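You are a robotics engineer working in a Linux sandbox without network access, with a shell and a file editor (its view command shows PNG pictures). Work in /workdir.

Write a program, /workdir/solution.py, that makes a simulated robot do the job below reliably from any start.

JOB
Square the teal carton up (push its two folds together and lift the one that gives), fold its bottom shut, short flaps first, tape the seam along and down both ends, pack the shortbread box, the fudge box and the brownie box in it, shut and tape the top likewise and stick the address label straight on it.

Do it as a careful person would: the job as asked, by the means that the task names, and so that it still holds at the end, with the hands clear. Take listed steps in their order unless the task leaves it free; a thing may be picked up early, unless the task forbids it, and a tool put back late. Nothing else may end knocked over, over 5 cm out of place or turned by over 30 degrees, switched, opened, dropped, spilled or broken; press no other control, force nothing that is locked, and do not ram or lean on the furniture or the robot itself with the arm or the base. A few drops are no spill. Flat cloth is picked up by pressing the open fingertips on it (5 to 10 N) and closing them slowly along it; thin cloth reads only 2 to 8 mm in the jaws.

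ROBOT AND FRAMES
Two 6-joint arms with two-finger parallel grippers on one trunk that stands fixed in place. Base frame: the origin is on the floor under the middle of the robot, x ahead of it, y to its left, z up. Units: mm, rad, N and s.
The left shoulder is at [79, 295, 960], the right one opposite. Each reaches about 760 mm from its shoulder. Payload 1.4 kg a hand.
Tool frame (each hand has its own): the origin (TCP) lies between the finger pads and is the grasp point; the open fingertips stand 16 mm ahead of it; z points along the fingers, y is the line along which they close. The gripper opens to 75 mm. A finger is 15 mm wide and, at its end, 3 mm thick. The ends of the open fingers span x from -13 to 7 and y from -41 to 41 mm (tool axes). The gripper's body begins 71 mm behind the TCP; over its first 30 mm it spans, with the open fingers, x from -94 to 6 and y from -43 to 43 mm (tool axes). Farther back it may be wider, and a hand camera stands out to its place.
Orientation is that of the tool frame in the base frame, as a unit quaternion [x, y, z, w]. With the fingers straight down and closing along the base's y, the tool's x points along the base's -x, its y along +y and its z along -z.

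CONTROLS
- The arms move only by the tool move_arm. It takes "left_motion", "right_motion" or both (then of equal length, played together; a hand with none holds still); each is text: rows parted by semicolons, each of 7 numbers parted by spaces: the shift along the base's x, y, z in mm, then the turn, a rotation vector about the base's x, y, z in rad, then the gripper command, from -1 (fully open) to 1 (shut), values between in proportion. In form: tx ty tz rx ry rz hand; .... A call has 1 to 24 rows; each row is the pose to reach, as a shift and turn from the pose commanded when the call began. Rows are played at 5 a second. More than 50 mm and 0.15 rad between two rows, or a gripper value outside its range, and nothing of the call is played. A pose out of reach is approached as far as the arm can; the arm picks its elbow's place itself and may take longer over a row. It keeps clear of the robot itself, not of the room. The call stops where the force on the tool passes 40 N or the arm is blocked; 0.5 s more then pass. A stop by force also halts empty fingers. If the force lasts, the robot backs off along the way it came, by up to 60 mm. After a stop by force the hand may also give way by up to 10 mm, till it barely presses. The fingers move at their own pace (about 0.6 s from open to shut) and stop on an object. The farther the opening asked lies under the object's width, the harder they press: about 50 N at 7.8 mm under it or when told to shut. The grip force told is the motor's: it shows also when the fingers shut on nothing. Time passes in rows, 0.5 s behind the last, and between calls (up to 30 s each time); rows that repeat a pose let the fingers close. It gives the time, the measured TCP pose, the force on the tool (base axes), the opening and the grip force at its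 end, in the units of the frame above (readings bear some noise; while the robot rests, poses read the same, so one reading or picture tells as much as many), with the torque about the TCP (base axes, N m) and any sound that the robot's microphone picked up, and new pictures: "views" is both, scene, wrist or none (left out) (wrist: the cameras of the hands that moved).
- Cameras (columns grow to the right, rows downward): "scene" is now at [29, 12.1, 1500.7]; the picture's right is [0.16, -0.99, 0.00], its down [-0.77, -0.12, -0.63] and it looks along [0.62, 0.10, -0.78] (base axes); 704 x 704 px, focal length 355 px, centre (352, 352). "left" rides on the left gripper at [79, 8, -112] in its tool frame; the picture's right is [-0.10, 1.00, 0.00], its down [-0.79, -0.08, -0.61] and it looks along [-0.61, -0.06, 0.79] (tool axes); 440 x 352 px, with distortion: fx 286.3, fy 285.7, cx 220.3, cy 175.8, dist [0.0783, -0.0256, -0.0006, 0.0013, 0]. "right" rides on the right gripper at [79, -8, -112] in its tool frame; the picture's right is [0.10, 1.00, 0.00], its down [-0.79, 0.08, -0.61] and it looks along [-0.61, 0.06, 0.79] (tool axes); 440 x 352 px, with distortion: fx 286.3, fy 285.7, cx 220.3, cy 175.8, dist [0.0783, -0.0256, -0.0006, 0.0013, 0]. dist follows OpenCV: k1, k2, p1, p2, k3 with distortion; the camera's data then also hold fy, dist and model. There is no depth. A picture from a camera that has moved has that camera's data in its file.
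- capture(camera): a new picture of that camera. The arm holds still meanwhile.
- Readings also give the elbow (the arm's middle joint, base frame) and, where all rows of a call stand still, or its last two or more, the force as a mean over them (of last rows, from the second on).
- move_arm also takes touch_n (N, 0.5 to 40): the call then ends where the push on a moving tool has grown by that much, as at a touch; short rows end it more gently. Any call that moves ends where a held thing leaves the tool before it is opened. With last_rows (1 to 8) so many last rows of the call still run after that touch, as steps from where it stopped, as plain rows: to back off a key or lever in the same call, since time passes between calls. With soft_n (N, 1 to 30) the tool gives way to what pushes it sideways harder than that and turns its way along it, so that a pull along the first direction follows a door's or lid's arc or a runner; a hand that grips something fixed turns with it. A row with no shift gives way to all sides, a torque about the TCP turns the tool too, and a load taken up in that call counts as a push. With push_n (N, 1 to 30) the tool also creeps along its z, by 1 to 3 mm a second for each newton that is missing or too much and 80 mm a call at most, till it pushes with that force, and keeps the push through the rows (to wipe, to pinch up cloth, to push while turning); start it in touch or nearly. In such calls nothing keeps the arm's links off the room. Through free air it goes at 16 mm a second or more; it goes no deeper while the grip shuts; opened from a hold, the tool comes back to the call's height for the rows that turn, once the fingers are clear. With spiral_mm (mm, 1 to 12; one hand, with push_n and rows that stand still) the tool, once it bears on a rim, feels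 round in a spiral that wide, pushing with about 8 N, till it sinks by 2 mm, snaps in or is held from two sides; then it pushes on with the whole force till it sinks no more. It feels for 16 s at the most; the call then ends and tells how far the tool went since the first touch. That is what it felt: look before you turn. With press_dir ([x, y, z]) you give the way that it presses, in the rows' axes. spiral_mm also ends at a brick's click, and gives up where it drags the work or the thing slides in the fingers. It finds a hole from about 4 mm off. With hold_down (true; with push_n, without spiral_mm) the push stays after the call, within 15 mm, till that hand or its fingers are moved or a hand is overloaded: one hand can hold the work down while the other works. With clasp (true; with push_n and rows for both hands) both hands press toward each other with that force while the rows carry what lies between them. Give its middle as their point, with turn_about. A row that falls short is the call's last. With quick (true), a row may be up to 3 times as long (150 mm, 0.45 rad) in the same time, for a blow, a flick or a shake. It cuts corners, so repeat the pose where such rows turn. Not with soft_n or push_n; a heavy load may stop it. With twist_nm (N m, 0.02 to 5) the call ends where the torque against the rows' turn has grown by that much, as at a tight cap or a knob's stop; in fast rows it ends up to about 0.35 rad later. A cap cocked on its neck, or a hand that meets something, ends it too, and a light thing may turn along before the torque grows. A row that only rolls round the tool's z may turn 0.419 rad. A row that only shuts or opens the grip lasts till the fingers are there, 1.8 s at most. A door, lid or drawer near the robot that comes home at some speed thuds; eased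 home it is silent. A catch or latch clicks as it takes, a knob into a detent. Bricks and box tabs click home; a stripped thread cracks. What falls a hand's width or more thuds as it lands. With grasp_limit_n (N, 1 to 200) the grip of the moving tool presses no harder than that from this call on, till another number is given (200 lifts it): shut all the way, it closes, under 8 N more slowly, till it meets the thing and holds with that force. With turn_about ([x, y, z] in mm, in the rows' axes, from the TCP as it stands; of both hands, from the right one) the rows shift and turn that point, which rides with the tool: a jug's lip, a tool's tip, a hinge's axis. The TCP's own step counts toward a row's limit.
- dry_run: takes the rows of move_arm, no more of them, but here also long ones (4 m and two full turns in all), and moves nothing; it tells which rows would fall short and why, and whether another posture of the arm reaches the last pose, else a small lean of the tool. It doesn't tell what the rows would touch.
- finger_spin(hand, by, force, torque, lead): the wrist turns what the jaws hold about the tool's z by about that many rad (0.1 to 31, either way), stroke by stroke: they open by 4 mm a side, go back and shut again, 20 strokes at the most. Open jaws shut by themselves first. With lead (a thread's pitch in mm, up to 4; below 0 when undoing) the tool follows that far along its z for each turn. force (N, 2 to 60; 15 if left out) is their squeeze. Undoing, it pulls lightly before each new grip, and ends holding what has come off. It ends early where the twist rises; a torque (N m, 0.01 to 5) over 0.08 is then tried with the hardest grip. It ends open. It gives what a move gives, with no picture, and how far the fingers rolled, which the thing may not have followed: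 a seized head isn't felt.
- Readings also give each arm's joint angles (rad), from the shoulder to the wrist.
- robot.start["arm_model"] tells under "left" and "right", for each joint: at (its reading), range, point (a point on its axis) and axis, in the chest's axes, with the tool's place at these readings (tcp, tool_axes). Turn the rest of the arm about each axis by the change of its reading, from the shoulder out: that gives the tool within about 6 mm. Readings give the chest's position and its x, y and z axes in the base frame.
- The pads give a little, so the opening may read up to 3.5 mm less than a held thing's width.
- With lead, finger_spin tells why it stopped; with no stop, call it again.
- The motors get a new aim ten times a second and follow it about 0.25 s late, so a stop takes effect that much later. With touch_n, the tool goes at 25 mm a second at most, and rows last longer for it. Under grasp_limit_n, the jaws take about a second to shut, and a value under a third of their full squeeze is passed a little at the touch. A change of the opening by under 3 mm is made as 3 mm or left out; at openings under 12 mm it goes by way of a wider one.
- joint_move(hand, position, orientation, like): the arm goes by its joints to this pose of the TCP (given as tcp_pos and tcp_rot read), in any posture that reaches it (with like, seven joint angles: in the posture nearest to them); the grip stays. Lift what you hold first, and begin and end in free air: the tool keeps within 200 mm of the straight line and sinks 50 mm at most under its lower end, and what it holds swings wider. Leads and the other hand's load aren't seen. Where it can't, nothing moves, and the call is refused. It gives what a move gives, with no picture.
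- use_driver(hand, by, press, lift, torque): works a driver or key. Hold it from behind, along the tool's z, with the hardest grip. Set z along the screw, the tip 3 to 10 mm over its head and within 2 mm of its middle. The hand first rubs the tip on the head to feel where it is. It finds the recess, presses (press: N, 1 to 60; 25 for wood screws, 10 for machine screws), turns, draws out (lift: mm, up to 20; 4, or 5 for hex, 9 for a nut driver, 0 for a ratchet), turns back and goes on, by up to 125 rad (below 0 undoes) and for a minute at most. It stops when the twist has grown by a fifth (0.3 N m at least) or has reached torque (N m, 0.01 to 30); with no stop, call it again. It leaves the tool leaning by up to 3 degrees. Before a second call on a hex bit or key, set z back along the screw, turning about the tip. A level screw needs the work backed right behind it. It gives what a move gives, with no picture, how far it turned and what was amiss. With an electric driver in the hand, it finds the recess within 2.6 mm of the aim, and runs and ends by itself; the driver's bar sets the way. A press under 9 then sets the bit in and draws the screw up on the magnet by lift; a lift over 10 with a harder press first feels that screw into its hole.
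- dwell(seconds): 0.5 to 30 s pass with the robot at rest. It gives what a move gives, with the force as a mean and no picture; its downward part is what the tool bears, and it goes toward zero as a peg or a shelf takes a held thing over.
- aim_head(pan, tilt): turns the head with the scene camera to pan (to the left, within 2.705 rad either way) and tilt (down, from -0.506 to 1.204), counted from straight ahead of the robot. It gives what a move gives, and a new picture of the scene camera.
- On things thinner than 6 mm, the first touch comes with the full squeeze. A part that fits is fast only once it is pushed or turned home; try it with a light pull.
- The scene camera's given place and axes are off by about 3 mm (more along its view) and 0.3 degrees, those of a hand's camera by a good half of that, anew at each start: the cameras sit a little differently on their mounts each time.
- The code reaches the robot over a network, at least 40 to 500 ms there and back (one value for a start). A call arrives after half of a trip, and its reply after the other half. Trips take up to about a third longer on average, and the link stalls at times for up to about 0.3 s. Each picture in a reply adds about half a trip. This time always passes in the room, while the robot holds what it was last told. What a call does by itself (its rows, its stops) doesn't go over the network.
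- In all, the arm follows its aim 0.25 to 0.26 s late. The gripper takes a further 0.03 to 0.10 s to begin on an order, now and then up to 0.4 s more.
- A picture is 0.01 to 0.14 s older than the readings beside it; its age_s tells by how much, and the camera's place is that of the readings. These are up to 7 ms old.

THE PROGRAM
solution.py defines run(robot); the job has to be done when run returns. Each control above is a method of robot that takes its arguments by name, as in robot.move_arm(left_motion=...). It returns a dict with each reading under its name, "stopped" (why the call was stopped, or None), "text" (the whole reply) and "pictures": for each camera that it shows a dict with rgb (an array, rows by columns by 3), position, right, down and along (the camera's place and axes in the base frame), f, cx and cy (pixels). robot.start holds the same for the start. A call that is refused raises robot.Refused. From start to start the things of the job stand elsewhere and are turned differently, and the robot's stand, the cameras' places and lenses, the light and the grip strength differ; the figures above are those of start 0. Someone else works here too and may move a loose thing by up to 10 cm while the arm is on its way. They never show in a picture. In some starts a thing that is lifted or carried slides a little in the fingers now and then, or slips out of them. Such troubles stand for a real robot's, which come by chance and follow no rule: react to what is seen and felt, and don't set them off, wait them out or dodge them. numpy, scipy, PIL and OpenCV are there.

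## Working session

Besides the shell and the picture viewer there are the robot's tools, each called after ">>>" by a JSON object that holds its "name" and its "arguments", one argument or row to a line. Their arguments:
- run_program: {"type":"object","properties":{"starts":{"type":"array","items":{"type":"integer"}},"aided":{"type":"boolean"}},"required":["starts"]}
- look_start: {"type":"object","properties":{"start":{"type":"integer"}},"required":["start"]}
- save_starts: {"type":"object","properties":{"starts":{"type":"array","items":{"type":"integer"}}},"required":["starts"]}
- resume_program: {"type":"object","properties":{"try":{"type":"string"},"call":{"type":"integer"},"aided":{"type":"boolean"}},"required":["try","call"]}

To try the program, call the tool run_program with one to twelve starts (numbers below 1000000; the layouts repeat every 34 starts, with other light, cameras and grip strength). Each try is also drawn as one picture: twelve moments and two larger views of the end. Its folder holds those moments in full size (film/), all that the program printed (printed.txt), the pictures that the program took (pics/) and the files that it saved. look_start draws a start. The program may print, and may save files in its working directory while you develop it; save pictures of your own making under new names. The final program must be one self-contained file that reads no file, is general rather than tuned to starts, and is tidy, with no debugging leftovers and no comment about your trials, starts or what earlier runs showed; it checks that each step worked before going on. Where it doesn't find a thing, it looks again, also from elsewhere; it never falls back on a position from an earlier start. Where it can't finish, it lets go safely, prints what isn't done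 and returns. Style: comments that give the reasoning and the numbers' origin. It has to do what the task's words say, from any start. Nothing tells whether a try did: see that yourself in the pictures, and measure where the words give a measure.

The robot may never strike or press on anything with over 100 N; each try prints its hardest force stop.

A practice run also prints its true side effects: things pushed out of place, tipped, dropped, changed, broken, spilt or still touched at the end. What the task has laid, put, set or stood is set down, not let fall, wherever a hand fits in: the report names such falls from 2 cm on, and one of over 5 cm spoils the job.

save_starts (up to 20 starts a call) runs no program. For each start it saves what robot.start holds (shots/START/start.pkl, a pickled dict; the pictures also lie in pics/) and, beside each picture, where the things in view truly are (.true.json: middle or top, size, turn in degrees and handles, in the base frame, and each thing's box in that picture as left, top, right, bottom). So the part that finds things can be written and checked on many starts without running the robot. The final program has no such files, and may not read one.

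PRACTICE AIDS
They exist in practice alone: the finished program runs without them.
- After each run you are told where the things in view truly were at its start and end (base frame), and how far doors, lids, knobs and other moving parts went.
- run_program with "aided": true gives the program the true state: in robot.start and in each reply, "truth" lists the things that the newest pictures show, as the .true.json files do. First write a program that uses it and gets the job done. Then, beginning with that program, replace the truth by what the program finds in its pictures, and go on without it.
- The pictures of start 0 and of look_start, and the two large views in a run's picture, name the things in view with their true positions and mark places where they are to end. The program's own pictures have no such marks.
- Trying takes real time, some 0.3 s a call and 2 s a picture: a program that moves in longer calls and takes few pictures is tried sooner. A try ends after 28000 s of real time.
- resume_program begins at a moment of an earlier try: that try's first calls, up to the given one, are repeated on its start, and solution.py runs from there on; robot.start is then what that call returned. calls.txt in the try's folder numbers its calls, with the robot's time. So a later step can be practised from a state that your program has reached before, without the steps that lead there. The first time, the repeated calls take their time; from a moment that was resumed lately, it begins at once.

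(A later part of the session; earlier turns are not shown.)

```bash
cd /workdir; cat v2/h_job.py | sed -n 420,800p; cat v2/i_run.py
```

```text
    def stand(self, key, dip, skew, side):
        arms, (x, y, yaw) = self.arms, self.station
        to = self.c.but(turns=1, yaw=yaw + np.pi).moved_to(vec(x, y))
        keys = stand_keys(self.c, key, to, dip, skew, side)[0]
        arms.move(25, right=keys[:-1])
        arms.move(8, right=keys[-1])
        key = keys[-1].but(force=ZERO, width=50)
        arms.move(15, right=[key.but(width=0), key.but(width=30), key, key.but(-90 * key.R[:, 2])])
        # Half a turn later the carton looks the same, but the flap that was held is now that of the near wall.
        c = folded(to.but(yaw=yaw), ['front'], -0.55 * dip)
        self.see_carton(*[c.but(shear=rad(shear)).moved_to(to.middle) for shear in (88, 78)])

    # ---- folding

    def grip_flap(self, hand, keys):
        self.reach(**{hand: keys[0]})
        self.carton_unmoved()
        self.arms.move(15, dict(grasp_limit_n=45), **{hand: keys[1:2] + keys[2:3] * 5})
        self.hold(hand, CARD, 'flap')

    def centre(self, slack=1):
        """The standing carton is drawn to the station by a flap."""
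        to = self.c.but(yaw=self.station[2]).moved_to(self.station)
        for _ in range(3):
            if norm(self.c.middle - to.middle) < 18 * slack and abs(self.c.yaw - to.yaw) < rad(4) * slack:
                return
            hand, keys, *_ = plan_drag(self.c, to, self.things())
            self.grip_flap(hand, keys)
            self.arms.move(12, **{hand: keys[3:9]})
            self.arms.move(15, **{hand: [keys[9]] * 2 + keys[10:]})
            self.c = to.but(flaps=self.c.flaps)
            self.see_carton()

    def bend(self, wall):
        """A flap keeps 0.58 of the angle at which it was held for some seconds."""
        arms, c = self.arms, self.c
        hand, side, _, v = plan_bend(c, wall, self.things())
        keys = bend_keys(c, wall, v, side)
        self.grip_flap(hand, keys)
        for key, angle in zip(keys[3:8], np.linspace(c.flaps[upper_end(c), wall], v[2], 6)[1:]):
            with suppress(Short):  # the wrist may be kept a little way off the robot's plate
                arms.move(12, **{hand: key})
            caught = norm(arms.pose(hand)[0] - key.p) > 18
            if caught:
                angle -= rad(12)
                break
        arms.wait(4 if wall in HANDS else 9)
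        self.c = folded(c, [wall], max(0.58 * angle, c.flaps[upper_end(c), wall]))
        self.hold(hand, CARD, 'flap')
        rest, loose, away = bend_keys(c, wall, (*v[:2], self.c.flaps[upper_end(c), wall] / 0.58), side)[8:]
        arms.move(15, **{hand: [rest, loose, loose, away]})
        if caught:
            raise Trouble('a flap could not be bent')
        self.see_carton()

    def fold_short(self):
        """Both short flaps are pushed far into the carton, so that they come to rest level."""
        arms, c = self.arms, self.c
        v = plan_short(c, self.things())[0]
        self.reach(**{hand: short_key(c, hand, 0, 0, v) for hand in HANDS})
        self.carton_unmoved()
        push, aim, lever = np.full(2, SHORT_NM * 1000 / LEVER), np.full(2, rad(42)), np.full(2, LEVER)
        arms.move(10, **{hand: [short_key(c, hand, rad(24), 0, v), short_key(c, hand, aim[0], 0.8 * push[0], v)] for hand in HANDS})
        passed = [np.zeros(2)] * 4
        for turn in range(20):
            angle, reach = np.transpose([short_state(c, hand, arms.pose(hand)[0]) for hand in HANDS])
            passed.append(angle.copy())
            if ((angle > OVERBENT - rad(5)) | (angle < passed[-5] + rad(2))).all():  # the boxes may stop a flap a little sooner
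                break
            if angle.mean() < rad(60):  # so far the pushes are mostly level, and any difference would slide the carton
                angle[:] = angle.mean()
            push = np.clip(push + 4 * (aim - angle) * (turn > 0), 2, np.where(angle > rad(125), 6, 9))
            aim, lever = np.minimum(angle + rad(13), OVERBENT), np.clip(lever + (LEVER - reach) / 2, 42, 75)
            arms.move(10, **{hand: short_key(c, hand, aim[i], push[i], v, lever[i]) for i, hand in enumerate(HANDS)})
        arms.wait(8)
        keys = {hand: [short_key(c, hand, rad(a), 0, v) for a in (125, 100, 70)] for hand in HANDS}
        arms.move(20, **{hand: k + [k[-1].but(70 * Z)] for hand, k in keys.items()})
        if angle.min() < rad(110):
            raise Trouble('a short flap did not go down')
        self.c = folded(c, HANDS, np.pi / 2).but(shear=np.pi / 2).moved_to(c.middle)
        self.see_carton()

    def fold(self):
        self.attempt(self.centre)
        for wall in HANDS:
            self.attempt(self.bend, wall)
        self.attempt(lambda: (self.centre(2), self.fold_short()))
        self.attempt(self.centre)
        self.bend_long()

    def bend_long(self):
        """The long flaps have to lean in so far that the open jaws can straddle both."""
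        for wall in long_walls(self.c)[::-1]:
            if self.c.flaps[upper_end(self.c), wall] < rad(36):
                self.attempt(self.bend, wall)

    # ---- taping

    def grip_gun(self, key):
        self.arms.move(15, right=[key.but(up * Z, width=48, weight=0) for up in (50, 0)])
        self.arms.jaws('right', 0, grasp_limit_n=200)
        self.hold('right', HANDLE.size[1], 'tape gun')
        if self.gun_home is None:
            self.gun_home = self.places['tape gun']

    def pivot_gun(self, to):
        self.reach(right=plan_pivot(self.places['tape gun'], to, self.blocks('tape gun'))[0][0].but(70 * Z, width=48))
        before = self.places['tape gun']
        self.look_again('right', 'tape gun')
        # The handle's ends hardly show from here, so only what is seen across it counts.
        along = heading(before[2])
        self.places['tape gun'] -= ((self.places['tape gun'] - before) @ along) * along
        keys = plan_pivot(self.places['tape gun'], to, self.blocks('tape gun'))[0]
        self.grip_gun(keys[0])
        self.arms.move(20, right=keys)
        self.arms.jaws('right', 48)
        self.arms.move(right=keys[-1].but(80 * Z, width=48))
        self.places['tape gun'] = to

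    def take_gun(self):
        if norm((self.places['tape gun'] - self.gun_work) / (25, 25, 0.2)) > 1:
            self.pivot_gun(self.gun_work)
        self.reach(right=gun_key(*gun_at(*self.places['tape gun'])).but(80 * Z, width=48, weight=0))
        self.look_again('right', 'tape gun')
        key = gun_key(*gun_at(*self.places['tape gun']))
        self.grip_gun(key)
        self.carried['right'] = ['tape gun', key]
        self.arms.move(18, right=[key.but(weight=2.5)] + [key.but(up * Z) for up in (10, 20, 100)])
        travel(self.arms, self.blocks('tape gun'), {'right': gun_held()}, right=tape_key(self.c, vec(-WALL - 50, 0, -LEG), rad(80)))
        self.hold('right', HANDLE.size[1], 'tape gun')

    def shut_long(self):
        """The left hand's two fingertips straddle both long flaps, press them down and keep them there."""
        arms, things = self.arms, self.things('tape gun')
        travel(arms, self.blocks('tape gun'), left=plan_seam(self.c, things)[0].but(40 * Z, force=ZERO))
        arms.settle('left')
        seen, share = fit_carton(self.eyes.look('left'), self.c, 15, 0.05)
        if share > 0.6:
            self.c = seen
        if np.ptp(long_edges(self.c)) > 66:
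            raise Trouble('the long flaps stand too far apart')
        keys = plan_seam(self.c, things)
        arms.move(10, left=keys[0].but(28 * Z, force=ZERO))
        arms.settle('left')
        arms.move(10, left=keys[0].but(force=ZERO))
        arms.move(8, left=keys)
        view, sunk = self.eyes.look(), keys[-1].p[2] - arms.pose('left')[0][2]
        seen, share = fit_carton(view, folded(self.c, WALLS, np.pi / 2), 25, 0.1)
        if share < 0.45 or abs(sunk - 5) > 12 or stands_up(view, seen) > 0.6:
            raise Trouble('the long flaps are not shut')
        self.c = seen

    def run_tape(self):
        """Up the right end, along the seam and down the left end; the roller's touches tell where the faces are.

        Tells whether the tape was heard to unroll on all three, and the roller kept to its way.
        """
        arms, c, things = self.arms, self.c, self.things('tape gun')
        roller, first, press = Roller(arms, c), rad(85), -5 * Z
        for push in (3.5, 4.5, 5.5):
            for gap in (15, 6):
                roller.go(-WALL - gap, -LEG, first, free='xz')
            roller.go(-WALL, -LEG, first, push * X, 'z')
            start = roller.place()[0]
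            roller.go(start, -25, first, push * X, 'z')
            roller.go(start, -2, first, push * X)
            if roller.has_heard('rip'):
                break
            roller.go(-WALL - 15, -2, first)
        else:
            raise Trouble('the tape does not stick')
        # It is lifted round the corner, since pressing on that would push the carton away.
        roller.go(start - 1, -2, first)
        for x, z, force in ((0, 18, ZERO), (16, 18, ZERO), (16, ROLLER, press / 2), (16, ROLLER, press)):
            roller.go(start + x, z, first + x / 460, force, 'x')
        for x, pitch in ((-75, 95), (-45, 105)):
            roller.go(x, ROLLER, rad(pitch), press, 'x')
        # The tape holds the flaps now; the left hand makes way, and steadies the carton against the tape's pull.
        off = arms.goal['left'].but(force=ZERO)
        roller.insist(8, left=[off, off.but(30 * Z)])
        steady = plan_steady(c, things)[0]
        off = steady.but(force=ZERO)
        travel(arms, things + c.blocks(), left=off.but(25 * Z))
        roller.insist(6, left=[off, steady])
        end, roller.skew = start + 2 * WALL, gun_skew(c)
        for x, pitch in ((0, rad(118)), (40, rad(132)), (75, LAST_PITCH)):
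            roller.go(x, ROLLER, pitch, press, 'x')
        top = roller.place()[2] - ROLLER
        roller.go(end - 24, ROLLER, LAST_PITCH, press)
        good = roller.has_heard('rip') and abs(top) < 10 and abs(roller.place()[1]) < 12
        for x, z, free in ((-22, 15, 'x'), (4, 15, 'xz'), (4, -10, 'xz')):
            roller.go(end + x, top + z, LAST_PITCH, free=free)
        for z in (-10, -18, -26):
            roller.go(end, top + z, LAST_PITCH, -2.5 * X, 'z')
            wall = roller.place()[0]
            roller.go(wall, top + z, LAST_PITCH, -4 * X, 'z')
            if roller.place()[2] < top - 2:
                break
            roller.go(end + 4, top + z, LAST_PITCH)  # it has climbed onto the lid
        end = wall
        for z in (-30, 2 - LEG):
            roller.go(end, top + z, LAST_PITCH, -4 * X)
        good = good and roller.has_heard('rip') and not roller.has_heard('snap') and roller.place()[2] < top + 15 - LEG
        # Tipping the gun back brings its blade onto the tape.
        for pitch in rad([138, 130, 122, 114, 106]):
            roller.go(end, top + 2 - LEG, pitch, -4 * X)
            if roller.has_heard('snap'):
                break
        # The gun goes back over the carton, as far as the arm reaches, before the left hand lets go.
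        back = next((x for x in range(-200, 0, 40) if solve('right', [tape_key(c, vec(x, 0, 70), rad(80))])[2][0] > 0.1), 0)
        with suppress(Trouble):
            roller.go(end + 10, -LEG, pitch + rad(8))
            roller.go(WALL + 40, -LEG, pitch + rad(8))
            roller.go(WALL + 40, 60, rad(110), step=15)
            roller.go(back, 70, rad(80), step=25)
            roller.insist(35, left=[off, off.but(30 * Z)])
            self.park('left')
        self.let_go()
        return good

    def tape(self):
        """A strip that doesn't both feel and look right gets a second one over it."""
        def look():
            self.see_carton(self.c, *[folded(self.c, long_walls(self.c), rad(angle)) for angle in (35, 90)])
            self.locate('tape gun')

        def strip():
            self.bend_long()
            self.take_gun()
            self.shut_long()
            return self.run_tape(), taped(self.see_carton(), self.c)
        if not all(self.attempt(strip, look=look)) and not any(self.attempt(strip, look=look)):
            raise Trouble('the tape does not lie well')

    def put_gun_back(self):
        self.attempt(self.pivot_gun, self.gun_home, look=lambda: self.locate('tape gun'))

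    # ---- turning over and packing

    def see_tumbled(self, *states):
        """Lying and standing, the carton has nearly the same outline; a second view from elsewhere tells them apart."""
        self.park(blocks=[b for c in states for b in c.blocks()])
        view = self.eyes.look()
        for span, turn in ((90, 0.5), (190, 0.9)):
            fits = sorted([fit_carton(view, c, span, turn) for c in states], key=lambda fitted: -fitted[1])[:3]
            if fits[0][1] > 0.6:
                break
        side = self.look_at(*fits[0][0].middle[:2], 110, 380, [view.eye], [b for c, _ in fits for b in c.blocks()])
        self.c = max(fits, key=lambda fitted: fitted[1] + fit_carton(side, fitted[0], 12, 0.05)[1])[0]
        self.see_carton()

    def lay_down(self, to):
        arms, keys = self.arms, plan_lay_down(self.c, to, self.things())[0]
        self.reach(**{hand: k[0] for hand, k in keys.items()})
        self.carton_unmoved()
        arms.move(8, **{hand: k[1:3] for hand, k in keys.items()})
        self.c = to
        arms.move(4, **{hand: k[3] for hand, k in keys.items()})
        arms.wait(1.5)
        if norm(arms.pose('left')[0] - arms.pose('right')[0]) < LONG - 20:
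            raise Trouble('the carton slipped from between the hands')
        arms.move(4, **{hand: k[4] for hand, k in keys.items()})
        arms.move(8, **{hand: k[5:] for hand, k in keys.items()})

    def quarter_turn(self):
        c, (_, _, yaw) = self.c, self.station
        lying = c.but(turns=2, yaw=yaw - rad(16)).moved_to(self.station + (5, 30, 0))  # so that a hand gets at its upper flap
        upright = c.but(turns=3, yaw=yaw).moved_to(self.station)
        if c.turns == 2:
            hand, keys, margin, _ = plan_upright(c, upright, self.things())
            if margin.min() > 5 or norm(c.middle - lying.middle) < 25:
                return self.stand_upright(upright, hand, keys)
        return c.turns == 3 or self.lay_down(lying)

    def stand_upright(self, to, hand, keys):
        self.grip_flap(hand, keys)
        self.arms.move(15, **{hand: keys[3:10]})
        self.c = to
        self.hold(hand, CARD, 'flap')
        self.arms.move(6, **{hand: keys[10]})
        self.arms.move(15, **{hand: keys[11:12] * 2 + keys[12:]})

    def turn_over(self):
        def look():
            self.see_tumbled(*[self.c.but(turns=turns).moved_to(self.c.middle) for turns in range(max(1, self.c.turns - 1), 4)])
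        self.choose_station(self.places['tape gun'][1])
        for _ in range(6):
            self.attempt(self.quarter_turn, look=look)
            look()
            if self.c.turns == 3:
                return
        raise Trouble('the carton did not turn over')

    def pack_box(self, name):
        arms, c = self.arms, self.c
        ends = [-self.packed['fudge box']] if name == 'brownie box' else [1, -1]
        for _ in range(4):
            box = box_at(name, *self.places[name])
            (take, end), v, margin = plan_pack(c, box, name, ends, self.things(name))
            if margin.min() > 5:
                break
            self.relay(name, disc(c.middle, 150, 400))
        self.grab('right', name, lambda box: pack_grip(box, name, take, *v))
        keys = [k.but(weight=1.0) for k in pack_keys(c, name, end, *v)]
        travel(arms, self.blocks(name), {'right': box_held(box, pack_grip(box, name, take, *v))}, right=keys[0])
        arms.settle('right')
        self.hold('right', box.size[1], name)
        arms.move(10, right=keys[1:])
        if arms.pose('right')[0][2] > keys[-1].p[2] + 12:
            arms.move(10, right=keys[-2::-1])
            raise Trouble('the %s did not go down in the carton' % name)
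        keys = [k.but(weight=0, width=box.size[1] + 7) for k in keys[::-1]]
        self.carried.clear()
        arms.move(12, right=keys[:1] * 4 + keys[1:])
        del self.places[name]
        self.packed[name] = end
        self.see_carton()

    def pack(self):
        self.attempt(self.centre)
        for name in BOXES:
            self.attempt(self.pack_box, name, look=lambda: (self.see_carton(), self.locate(name)))

    # ---- labelling

    def take_label(self):
        self.locate('label')
        label = label_at(*self.places['label'])
        side, dip, _ = plan_label(label, self.c, self.things('label') + solid('label', self.places['label'])[:1])
        key = pinch_key(label, side, dip)
        self.reach(left=key.but(-40 * key.R[:, 2]))
        self.arms.move(8, left=key)
        self.arms.jaws('left', 0, grasp_limit_n=200)
        self.arms.move(6, left=peel_keys(label, key))
        return side

    def lay_label(self):
        side = self.take_label()
        keys = lay_keys(self.c, side, LAYING)
        self.reach(held={'left': vec([[0, 0, z, 25] for z in (25, 60)])}, left=keys[0])
        self.arms.move(5, left=keys[1:])
        keys = [k.but(width=10) for k in lay_keys(self.c, side, ((78, 8), (100, 10), (120, 50)))]
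        self.arms.move(5, left=keys[:1] * 3 + keys[1:])
        return self.see_label()

    def see_label(self):
        """Where the label lies on the lid."""
        view, aim = self.see_carton(), label_place(self.c)

        def label(x, y, yaw):
            return Block((x, y, aim.middle[2]), spin(2, yaw), aim.size)
        for _ in range(2):
            place, share = fit(view, lambda *v: [(label(*v), 'white', '')], vec(*aim.middle[:2], self.c.yaw), 40, 0.5)
            if share > 0.65:  # the shiny tape alone fits up to a half
                return label(*place)
            view = self.look_at(*aim.middle[:2], aim.middle[2] - TABLE, 260, [view.eye])
        raise Trouble('the label is not on the carton')

    def stick_label(self):
        label = self.attempt(self.lay_label)
        points = [label.at(x, 0, 0) for x in (30, 0, -30)]
        hand, keys, _ = plan_press(points, [0] * 3, 26, self.things(), [(self.c.yaw - 0.3, self.c.yaw + 0.3)], ['left'])
        self.reach(**{hand: keys[0].but(30 * Z)})
        for key in keys:
            self.arms.move(8, **{hand: [key.but(15 * Z), key, key.but(force=-6 * Z), key.but(force=-6 * Z), key, key.but(15 * Z)]})
        askew = abs(np.degrees(azimuth(self.see_label().R[:, 0]) - self.c.yaw))
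        self.park()
        if askew > 8:
            raise Trouble('the label sticks askew by %d degrees' % askew)

    def steps(self):
        return [('look the table over', lambda: self.attempt(self.survey, look=self.find_flat, tries=3)), ('make room', self.make_room), ('square the carton up', self.square),
                ('fold the bottom', self.fold), ('tape the bottom', self.tape), ('turn the carton over', self.turn_over),
                ('pack the boxes', self.pack), ('fold the top', self.fold), ('tape the top', self.tape),
                ('put the tape gun back', self.put_gun_back), ('stick the label on', self.stick_label)]


def run(robot):
    job = Job(robot)
    steps = job.steps()
    try:
        while steps:
            steps[0][1]()
            del steps[0]
        print('done')
    except Exception as trouble:  # whatever went wrong, the hands have to let go
        print('stopped: %s\nnot done: %s' % (trouble, ', '.join(name for name, _ in steps)))
        for safe_end in (job.let_go, job.park):
            with suppress(Exception):
                safe_end()
```

```bash
cd /workdir; cat v2/d_eyes.py
```

```text
# ------------------------------------------------------------------ vision
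# A thing is a list of parts: (block, colour of its two z faces, colour of its other faces).
# It is found by laying that model over the picture and drawing its outline onto the colour edges.

# Hue and its spread (degrees) and the saturation that counts in full, measured after white balance.
COLOURS = {'teal': (180, 28, 0.3), 'yellow': (47, 18, 0.3), 'pink': (335, 30, 0.14), 'blue': (211, 28, 0.2),
           'red': (2, 20, 0.3), 'tan': (29, 20, 0.25)}


def project(lens, eye, R, points):
    fx, fy, cx, cy, (k1, k2, p1, p2, k3) = lens
    local = (points - eye) @ R
    u, v = np.moveaxis(local[..., :2] / np.maximum(local[..., 2:], 1), -1, 0)
    r2 = np.minimum(u * u + v * v, 1.5)
    gain = 1 + r2 * (k1 + r2 * (k2 + r2 * k3))
    return np.stack([fx * (u * gain + 2 * p1 * u * v + p2 * (r2 + 2 * u * u)) + cx,
                     fy * (v * gain + 2 * p2 * u * v + p1 * (r2 + 2 * v * v)) + cy], -1)


def first_hit(eye, rays, parts):
    """The colour that each ray meets first ('' for none), how many ray lengths away, and on which part."""
    R = vec([b.R for b, *_ in parts])
    start = vec([(eye - b.middle) @ b.R for b, *_ in parts])[:, None]
    half = vec([b.size / 2 for b, *_ in parts])[:, None]
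    along = rays @ R + 1e-12
    enter, leave = (-np.sign(along) * half - start) / along, (np.sign(along) * half - start) / along
    depth = np.where((enter.max(2) < leave.min(2)) & (enter.max(2) > 0), enter.max(2), np.inf)
    nearest, each = depth.argmin(0), np.arange(len(rays))
    colours = np.array([part[1:] for part in parts], 'U8')[nearest, 1 * (enter[nearest, each].argmax(1) != 2)]
    return np.where(np.isfinite(depth.min(0)), colours, ''), depth.min(0), nearest


class View:
    """A picture with its camera's corrected place; hidden marks the pixels that the arms cover."""

    def __init__(self, picture, eye, R):
        self.eye, self.R = eye, R
        # The given centre counts from the picture's corner, the array from its first pixel's middle.
        self.lens = (picture['f'], picture.get('fy', picture['f']), picture['cx'] - 0.5, picture['cy'] - 0.5, picture.get('dist', [0] * 5))
        rgb = cv2.GaussianBlur(np.float32(picture['rgb']), (0, 0), 0.6)
        # The table, the fingers and the walls are grey: they give the white balance.
        sample = rgb[::4, ::4].reshape(-1, 3)
        grey = sample[(np.ptp(sample, axis=1) < 0.25 * sample.max(1)) & (sample.min(1) > 60) & (sample.max(1) < 245)]
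        cast = np.median(grey / grey.mean(1, keepdims=True), 0) if len(grey) > 100 else np.ones(3)
        # Highlights are squeezed toward pure white whatever the cast, so they are spread out again first.
        self.rgb = np.float32(np.stack([np.interp(rgb[..., i], (0, 190, 235, 255), (0, 190 / k, 245 / k ** 0.6, 300)) for i, k in enumerate(cast)], -1))
        self.hidden = np.zeros(rgb.shape[:2], np.uint8)
        self.maps = {}

    def pixels(self, points):
        return project(self.lens, self.eye, self.R, points)

    def hide_balls(self, centres, radii):
        depth = (centres - self.eye) @ self.R[:, 2]
        for centre, radius, d in zip(centres, radii, depth):
            if d > radius + 20:
                size = self.lens[0] * (radius + 8) * norm(centre - self.eye) / d ** 2
                cv2.circle(self.hidden, tuple(np.int32(self.pixels(centre)).tolist()), int(size), 1, -1)

    def hide_hull(self, points):
        hull = cv2.convexHull(np.int32(self.pixels(points)))
        cv2.fillConvexPoly(self.hidden, hull, 1)
        cv2.polylines(self.hidden, [hull], True, 1, 9)

    def map(self, colour):
        """For each pixel, how much it looks like the colour (0 to 1) and how much light of that colour it has."""
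        if colour not in self.maps:
            r, g, b = cv2.split(self.rgb)
            across, up, bright = r - (g + b) / 2, 0.866 * (g - b), (r + g + b) / 3
            strength = np.hypot(across, up) / (bright + 15)
            if colour == 'white':
                like = np.clip(1.5 - strength / 0.16, 0, 1) * np.clip(bright / 255, 0, 1) ** 2
                light = np.minimum(np.minimum(r, g), b) ** 3 / 255 ** 2  # the feeder under the label is nearly as bright
            else:
                hue, spread, full = COLOURS[colour]
                off = wrap(np.degrees(np.arctan2(up, across)) - hue, 360) / spread
                like = np.clip(1.5 - 1.5 * off ** 2, 0, 1) * np.clip(1.4 * strength / full - 0.4, 0, 1)
                light = across * np.cos(rad(hue)) + up * np.sin(rad(hue))
            self.maps[colour] = np.float32(like), np.float32(np.maximum(light, 0))
        return self.maps[colour]

    @staticmethod
    def read(image, pixels, outside=0):
        """Values at a table of pixels."""
        return cv2.remap(image, np.float32(pixels), None, cv2.INTER_LINEAR, borderValue=outside)

    def seen(self, pixels):
        return self.read(self.hidden, pixels, 1) == 0

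    def outline(self, parts, spacing):
        """Points on the parts' edges, about so many pixels apart, that border on one of the colours.

        Gives for each its part, its place in that part, the way out of the colour (3D, one pixel long) and the colour.
        """
        owner, local, along = [], [], []
        for i, (block, *_) in enumerate(parts):
            scale = self.lens[0] / norm(block.middle - self.eye)
            for k in range(3):
                count = int(round(block.size[k] * scale / spacing))
                shares = (np.arange(count) + 0.5) / max(count, 1) - 0.5
                points = [np.roll([s, a, b], k) for s in shares for a in (-0.5, 0.5) for b in (-0.5, 0.5)]
                owner, local, along = owner + [i] * len(points), local + points, along + [block.R[:, k]] * len(points)
        owner, local = np.array(owner, int), vec(local).reshape(-1, 3)
        rays = places(parts, owner, local) - self.eye
        out = unit(np.cross(vec(along).reshape(-1, 3), rays)) * norm(rays)[:, None] / self.lens[0]
        (plus, d1, _), (minus, d2, _) = [first_hit(self.eye, rays + s * 0.05 * out, parts) for s in (1, -1)]
        on_top = abs(np.minimum(d1, d2) - 1) < 0.002
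        found = []
        for sign, inner, outer in ((1, minus, plus), (-1, plus, minus)):
            # Narrow gaps don't show, and narrow strips of a part mostly lie in the shade.
            within, _, part = first_hit(self.eye, rays - sign * 5 * unit(out), parts)
            beyond = first_hit(self.eye, rays + sign * 2.5 * out, parts)[0]
            keep = on_top & (inner != '') & (inner != outer) & (within == inner) & (part == owner) & (beyond != inner)
            found.append((owner[keep], local[keep], sign * out[keep], inner[keep]))
        return [np.concatenate(column) for column in zip(*found)]

    def edges(self, parts, reach, spacing=6):
        """Where the outline's points are in the picture, looking so many pixels to both sides.

        Gives part, place, normal, the pixel found, and whether one was.
        """
        owner, local, out, colour = self.outline(parts, spacing)
        points = places(parts, owner, local)
        here = self.pixels(points)
        normal = unit(self.pixels(points + out) - here)
        steps = np.arange(-reach - 3, reach + 3.1, 0.5)
        lines = here[:, None] + steps[:, None] * normal[:, None]
        keep = self.seen(lines)[:, len(steps) // 2 - 6:len(steps) // 2 + 7].all(1) if len(lines) else np.zeros(0, bool)
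        owner, local, normal, here, lines, colour = [v[keep] for v in (owner, local, normal, here, lines, colour)]
        if not len(lines):
            return owner, local, normal, here, np.zeros(0, bool)
        like, light = np.zeros((2,) + lines.shape[:2])
        for name in set(colour):
            like[colour == name], light[colour == name] = [self.read(m, lines[colour == name]) for m in self.map(name)]

        def mean(values, side):
            return sum(values[:, 6 + side * k:len(steps) - 6 + side * k] for k in (1, 2, 3, 4)) / 4
        drop = mean(like, -1) * (mean(light, -1) - mean(light, 1)) / (mean(light, -1) + 15)
        drop = drop * self.seen(lines + 3 * normal[:, None])[:, 6:-6]
        best = np.argmax(drop * (1 - 0.3 * abs(steps[6:-6]) / reach), 1)
        # To a fraction of a pixel, the edge is the centre of the light's fall nearby.
        around = best[:, None] + np.arange(1, 11)
        fall = np.minimum(np.diff(np.take_along_axis(light, around, 1), axis=1), 0) ** 2 + 1e-6
        shift = (fall * (steps[around[:, 1:]] - 0.25)).sum(1) / fall.sum(1)
        return owner, local, normal, here + shift[:, None] * normal, drop[np.arange(len(best)), best] > 0.15

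    def likeness(self, parts, moves, grain=1.0):
        """How well the picture shows the parts' outline, for each of the moves (functions of points)."""
        owner, local, out, colour = self.outline(parts, 8 * grain)
        points, total, count = places(parts, owner, local), 0, 0
        for name in set(colour):
            like = cv2.GaussianBlur(self.map(name)[0], (0, 0), 1.2 * grain)
            inner, outer = [self.pixels(moves((points + s * grain * out)[colour == name])) for s in (-1.5, 3.5)]
            seen = self.seen(inner) & self.seen(outer)
            total = total + (seen * (self.read(like, inner) - self.read(like, outer))).sum(1)
            count = count + seen.sum(1)
        return total / np.maximum(count, 0.6 * len(points) + 1)

    def coverage(self, parts):
        """The share of the parts' outline that is in the picture and not behind an arm."""
        owner, local, *_ = self.outline(parts, 6)
        return self.seen(self.pixels(places(parts, owner, local))[None]).mean() if len(owner) else 0.0

    def amount(self, colour, points):
        """How much the visible ones of these points look like the colour."""
        pixels = self.pixels(vec(points).reshape(1, -1, 3))
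        seen = self.seen(pixels)
        return (self.read(self.map(colour)[0], pixels) * seen).sum() / max(seen.sum(), 1)


def places(parts, owner, local):
    middle, R, size = [vec([getattr(b, key) for b, *_ in parts])[owner] for key in ('middle', 'R', 'size')]
    return middle + (R @ (local * size)[..., None])[..., 0]


def refine(views, stage, first, doubt, reaches, grain=0.5, start=None):
    """The numbers that lay the model best over the pictures, and for each the share of its outline that is there.

    stage(x) gives the parts, and may place the views' cameras; doubt tells how well the first guess is known.
    """
    first, doubt = vec(first), vec(doubt)
    x = vec(first if start is None else start)
    for reach in reaches:
        parts = stage(x)
        edges = [view.edges(parts, reach) for view in views]

        def misses(x):
            parts = stage(x)
            return np.concatenate([((view.pixels(places(parts, owner, local)) - pixel) * normal).sum(1)
                                   for view, (owner, local, normal, pixel, _) in zip(views, edges)])
        miss, found = misses(x), np.concatenate([e[4] for e in edges])
        slope = np.column_stack([(misses(x + 0.001 * d) - miss) * 1000 for d in np.diag(doubt)])
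        step = np.zeros(len(x))
        for scale in np.geomspace(reach, max(grain, reach / 4), 6):
            weight = found / (1 + ((miss + slope @ step) / scale) ** 2) / (3 * grain) ** 2  # neighbours err alike
            step = -np.linalg.solve(slope.T * weight @ slope + np.eye(len(x)), slope.T * weight @ miss + (x - first) / doubt)
        x = x + step * doubt
    good = np.split(found & (abs(misses(x)) < 2.4 * grain), np.cumsum([len(e[4]) for e in edges])[:-1])
    return x, vec([g.sum() / max(len(g), 12) for g in good])


def search(view, model, around, span, turn, grain):
    """The likeliest x, y and yaw for model(x, y, yaw), within span (mm) and turn (rad) of a guess: one for each range of yaws."""
    middle = vec(*around[:2], TABLE)
    pace = 2.5 * grain * norm(middle - view.eye) / view.lens[0]
    size = max(norm(b.corners()[:, :2] - around[:2]).max() for b, *_ in model(*around))
    line = np.linspace(-span, span, 2 * int(span / pace) + 1)
    shifts = vec([[x, y, 0] for x in line for y in line])
    yaws = around[2] + np.linspace(-turn, turn, 2 * int(turn * size / pace) + 1)
    found = []
    for group in np.array_split(yaws, min(len(yaws), 1 + int(6 * turn))):  # the outline hardly changes within a third of a radian
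        parts = model(*around[:2], group.mean())
        for yaws in np.array_split(group, 1 + len(group) * len(shifts) // 20000):
            turns = spin(2, group.mean() - yaws)
            like = view.likeness(parts, lambda p: (((p - middle) @ turns)[:, None] + middle + shifts[:, None]).reshape(-1, *p.shape), grain)
            like = like - np.tile(0.02 * (norm(shifts) / span) ** 2, len(yaws))  # where the picture leaves it open, the guess holds
            i, j = divmod(np.argmax(like), len(shifts))
            found.append((np.max(like), *(around[:2] + shifts[j, :2]), yaws[i]))
    return vec(sorted(found, reverse=True))[:, 1:]


def spots(view, colour, height, size, edge):
    """Where on the table, at that height, a colour stands out most within a square of the size.

    In glare the table's own rim looks white, so white counts only well within it.
    """
    x, y = np.meshgrid(np.arange(edge - 20, edge + DEPTH + 20, 4.0), np.arange(-720, 560, 4.0), indexing='ij')
    pixels = view.pixels(np.stack([x, y, np.full_like(x, TABLE + height)], -1))
    like = view.read(view.map(colour)[0], pixels) * view.seen(pixels)
    amount = cv2.blur(like, (size // 4,) * 2, borderType=cv2.BORDER_CONSTANT)
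    amount = cv2.GaussianBlur(amount - cv2.blur(like, (size // 2,) * 2, borderType=cv2.BORDER_REPLICATE), (0, 0), size / 24)
    if colour == 'white':
        amount[(x < edge + 100) | (y < -300)] = 0
    found = []
    while len(found) < 4 and amount.max() > 0.015:
        i = np.unravel_index(amount.argmax(), x.shape)
        found.append((x[i], y[i]))
        amount[np.hypot(x - x[i], y - y[i]) < 0.8 * size] = 0
    return found


def fit(view, model, around, span, turn):
    """x, y and yaw of a thing that lies near a guess, and the share of its visible outline that fits the picture."""
    grain = max(1, 1.5 * view.lens[0] / norm(vec(*around[:2], TABLE) - view.eye))  # no finer than 1.5 mm

    def stage(v):  # a flat view also shows by how much its camera's height is off
        return [(block.placed(v[3] * Z, np.eye(3)), *colours) for block, *colours in model(*v[:3])]
    found = [refine([view], stage, np.r_[first, 0], (10, 10, 0.2, 1.5), np.int32(grain * vec(5, 3, 2.4)), 0.6 * grain)
             for first in search(view, model, vec(around), span, turn, grain)[:4]]
    x, shares = max(found, key=lambda fitted: fitted[1][0])
    return x[:3], shares[0]


def table_edge(view):
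    """The x of the table's front edge, where the dark floor gives way to the light top."""
    x, y = np.meshgrid(np.arange(170, 480, 2.0), np.arange(-450, 450, 6.0), indexing='ij')
    light = view.read(view.rgb.max(2), view.pixels(np.stack([x, y, np.full_like(x, TABLE)], -1)))
    profile = np.median(light, 1)
    return x[3 + np.argmax(profile[6:] / (profile[:-6] + 30)), 0]


def mount(hand):
    """A hand camera's place and axes in the tool's axes, from the fingertips, as the robot's data give them."""
    place = vec(79, 7.9 * SIDE[hand], -128.3)
    along = vec(0, 0, -25.6) - place
    return place, axes(along, x=cross(along, Z))


FINGER = vec([[x, y, -back] for back, x0 in ((0, -8), (22, -25), (70, -92)) for x in (x0, 7) for y in (0, 3 + 0.29 * back)])
LIMB_BALLS = vec([[0, 0, z, 62] for z in (0, 70, 140, 210)])  # the upper arm


class Eyes:
    """The three cameras. The scene camera's head is aimed once, so that its error stays the same."""

    def __init__(self, arms):
        self.arms = arms
        self.error = {camera: np.zeros(6) for camera in ('scene',) + HANDS}  # of each one's place and axes

    def place(self, view):
        (eye, R), error = view.given, self.error[view.camera]
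        if view.camera != 'scene':
            tip, tool = forward(view.camera, view.joints + self.arms.zero[view.camera])
            place, turn = mount(view.camera)
            eye, R = tip + tool @ place, tool @ turn
        view.eye, view.R = eye + R @ error[:3], R @ from_vector(error[3:])

    def look(self, camera='scene'):
        arms = self.arms
        picture = arms.note(arms.robot.capture(camera=camera))['pictures'][camera]
        view = View(picture, vec(picture['position']), axes(vec(picture['along']), x=vec(picture['right'])))
        view.camera, view.given = camera, (view.eye, view.R)
        view.joints = None if camera == 'scene' else arms.read_joints(camera)
        self.place(view)
        for hand in HANDS:
            q, width = arms.joints(hand), arms.opening(hand)
            (top, upper), _, _, (tip, R) = links(hand, q)
            for side in (-1, 1):
                if camera in (hand, 'scene') or (tip - view.eye) @ view.R[:, 2] > 110:
                    view.hide_hull(tip + ((FINGER + width / 2 * Y) * (1, side, 1)) @ R.T)
            if hand == camera:
                view.hidden[266:] = 1  # the gripper's body
            else:
                view.hide_balls(arm_balls(hand, q[None], vec([width]))[0], RADII)
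                view.hide_balls(top + LIMB_BALLS[:, :3] @ upper.T, LIMB_BALLS[:, 3])
        return view

    def calibrate(self, views, flat):
        """The joints' zero errors and the cameras', from pictures of the flat carton."""
        errors = *self.error.values(), *self.arms.zero.values()

        def stage(x):
            for error, value in zip(errors, x[3:].reshape(5, 6)):
                error[:] = value
            for view in views:
                self.place(view)
            return carton_parts(flat.but(x=x[0], y=x[1], yaw=x[2]))
        camera, joints = np.r_[2, 2, 3, rad([0.25] * 3)], rad([1, 1, 1, 2.5, 2.5, 3.5])
        doubt = np.r_[20, 20, 0.05, camera, 0.6 * camera, 0.6 * camera, joints, joints]
        first = np.r_[flat.x, flat.y, flat.yaw, np.zeros(30)]
        x, shares = refine(views, stage, first, doubt, (40, 30, 20, 12, 8, 6, 5), 1.5, first + np.r_[0, 0, 0, np.ravel(errors)])
        stage(x)
        return flat.but(x=x[0], y=x[1], yaw=x[2]), shares


def look_key(hand, at, turn, dip, distance, roll, width=0.0):
    """A hand's camera looks at a point: over the shut fingers, or between the open ones."""
    sight = heading(azimuth(at - shoulder(hand)) + turn, dip)
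    R = axes(sight, x=-Z) @ spin(2, roll) @ spin(1, rad(37.7 if width else 21))
    return Key(at - distance * sight - R @ mount(hand)[0], R, width)


def plan_look(at, distance, blocks, screens, avoid):
    """The hand and key for a steep view of a point, past the screens, and from elsewhere than the places to avoid."""
    def margins(hand, v):
        key = look_key(hand, at, *v)
        eye = key.p + key.R @ mount(hand)[0]
        free = min([b.distance(np.linspace(at, eye, 8)[1:]).min() for b in screens], default=99)
        anew = min([norm(unit(eye - at) - unit(other - at)) for other in avoid], default=1)
        return np.r_[rate({hand: [key]}, blocks, spare=0) - 10, 35 * v[1], 35 + (distance - v[2]) / 4, free - 25, 10 + 40 * anew]
    firsts = [(0, 0.8), (0, 1.2)] + [(-0.8, 0.9), (0.8, 0.9)] * bool(avoid)
    choices = [(hand, [*first, distance, 0], [-1.2, 0.6, distance - 20, -1.5], [1.2, 1.5, distance + 80, 1.5]) for hand in HANDS for first in firsts]
    hand, v, _ = best_of(margins, choices, 50, 2)
    return hand, look_key(hand, at, *v)


def calibration_keys(hand, flat, blocks, near):
    """Views of the flat carton, whole or of its corners, from postures that differ as much as may be."""
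    rng = np.random.default_rng(0)
    points = [flat.middle + near * flat.R @ vec(*rng.choice((-1, 1), 2) * (150, 95), 0) for _ in range(300)]
    ways = rng.uniform([-1.2, 0.65, 200 if near else 300, -1.9], [1.2, 1.45, 240 if near else 380, 1.9], (300, 4))
    keys = [look_key(hand, at, *way, 75) for at, way in zip(points, ways)]
    q, _, room = solve(hand, keys)
    good = [i for i in np.flatnonzero(room > 0.2) if rate({hand: [keys[i]]}, blocks, spare=0).min() > 20]
    chosen = [good[np.argmin(norm(q[good] - q[good].mean(0)))]]
    while len(chosen) < 4:
        chosen.append(good[np.argmax(cdist(q[good], q[chosen]).min(1))])
    return [keys[i] for i in chosen]


def carton_parts(c):
    return [(block, 'teal', '') for block in c.blocks()]


def disc(middle, radius, height):
    """A wheel about z, as six spokes."""
    return [Block(middle, spin(2, a), (1.97 * radius, 0.53 * radius, height)) for a in np.arange(6) * np.pi / 6]


GUN_PARTS = ([(HANDLE, 'red', 'red')] + [(b, 'red', 'red') for b in disc((-113, 58, 2), 36, 50)]
             + [(b, 'tan', '') for b in disc((-113, 58, 0), 55, 48)])


def gun_parts(roller, G):
    return [(block.placed(roller, G), *colours) for block, *colours in GUN_PARTS]


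# What is looked for on the table: its model, its colour with the height and width at which that lies, and how it may be turned.
LOOKS = {'carton': (lambda *v: carton_parts(flat_at(*v)), 'teal', 8, 260, -np.pi / 2, rad(50)),
         'tape gun': (lambda *v: gun_parts(*gun_at(*v)), 'red', 50, 120, 0.5, np.pi / 2),
         'label': (lambda *v: [(label_at(*v), 'white', '')], 'white', 75, 64, 0, rad(45)),
         'tray': (lambda *v: [(tray_at(*v), 'tan', 'tan')], 'tan', 16, 200, 0, rad(10))}
for box, paint in zip(BOXES, ('yellow', 'pink', 'blue')):
    LOOKS[box] = (lambda *v, box=box, paint=paint: [(box_at(box, *v), paint, paint)], paint, 25, 80, 0, np.pi / 2)


def handle_parts(*place):
    """From close by only the gun's handle is to be trusted: the roll's face may mirror the light."""
    return gun_parts(*gun_at(*place))[:1]


def find(view, name, edge):
    """Places on the table where a thing may lie, the likeliest first, each with the share of its whole outline that fits."""
    model, colour, height, size, yaw, turn = LOOKS[name]
    found = [fit(view, model, (*spot, yaw), 0.2 * size + 15, turn) for spot in spots(view, colour, height, size, edge)]
    found = [(place, share * view.coverage(model(*place))) for place, share in found]
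    return sorted([f for f in found if f[1] > 0.2], key=lambda f: -f[1])


def fit_carton(view, c, span, turn):
    """The carton near where it is thought to be, with the angles of the flaps that stand up.

    Until its short flaps are folded, it may spring back out of square.
    """
    flaps = [name for name, angle in c.flaps.items() if c.turns % 2 and name[0] == upper_end(c) and angle < rad(65)]
    flaps += [(BOTTOM, 'back')] * bool(c.turns == 0 and c.flaps[BOTTOM, 'back'])
    loose = (BOTTOM, 'left') in flaps or (c.turns == 0 and c.shear > rad(15))

    def state(x, y, yaw, shear=c.shear, *angles):
        return c.but(yaw=yaw, shear=shear, flaps={**c.flaps, **dict(zip(flaps, angles))}).moved_to(vec(x, y))
    place = search(view, lambda *v: carton_parts(state(*v)), vec(*c.middle[:2], c.yaw), span, turn, 1.5)[0]
    x, shares = refine([view], lambda v: carton_parts(state(*v)), np.r_[place, c.shear, [c.flaps[name] for name in flaps]],
                       np.r_[10, 10, 0.1, 0.1 if loose else 1e-4, [0.12] * len(flaps)], (7, 5, 3, 2), 0.6)
    return state(*x), shares[0]


def likeliest(view, states, span, turn):
    """Of several states of the carton, the one that fits best; in a near tie, the first."""
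    fits = [fit_carton(view, c, span, turn) for c in states]
    return max(fits, key=lambda fitted: fitted[1] + 0.03 * (fitted is fits[0]))
```

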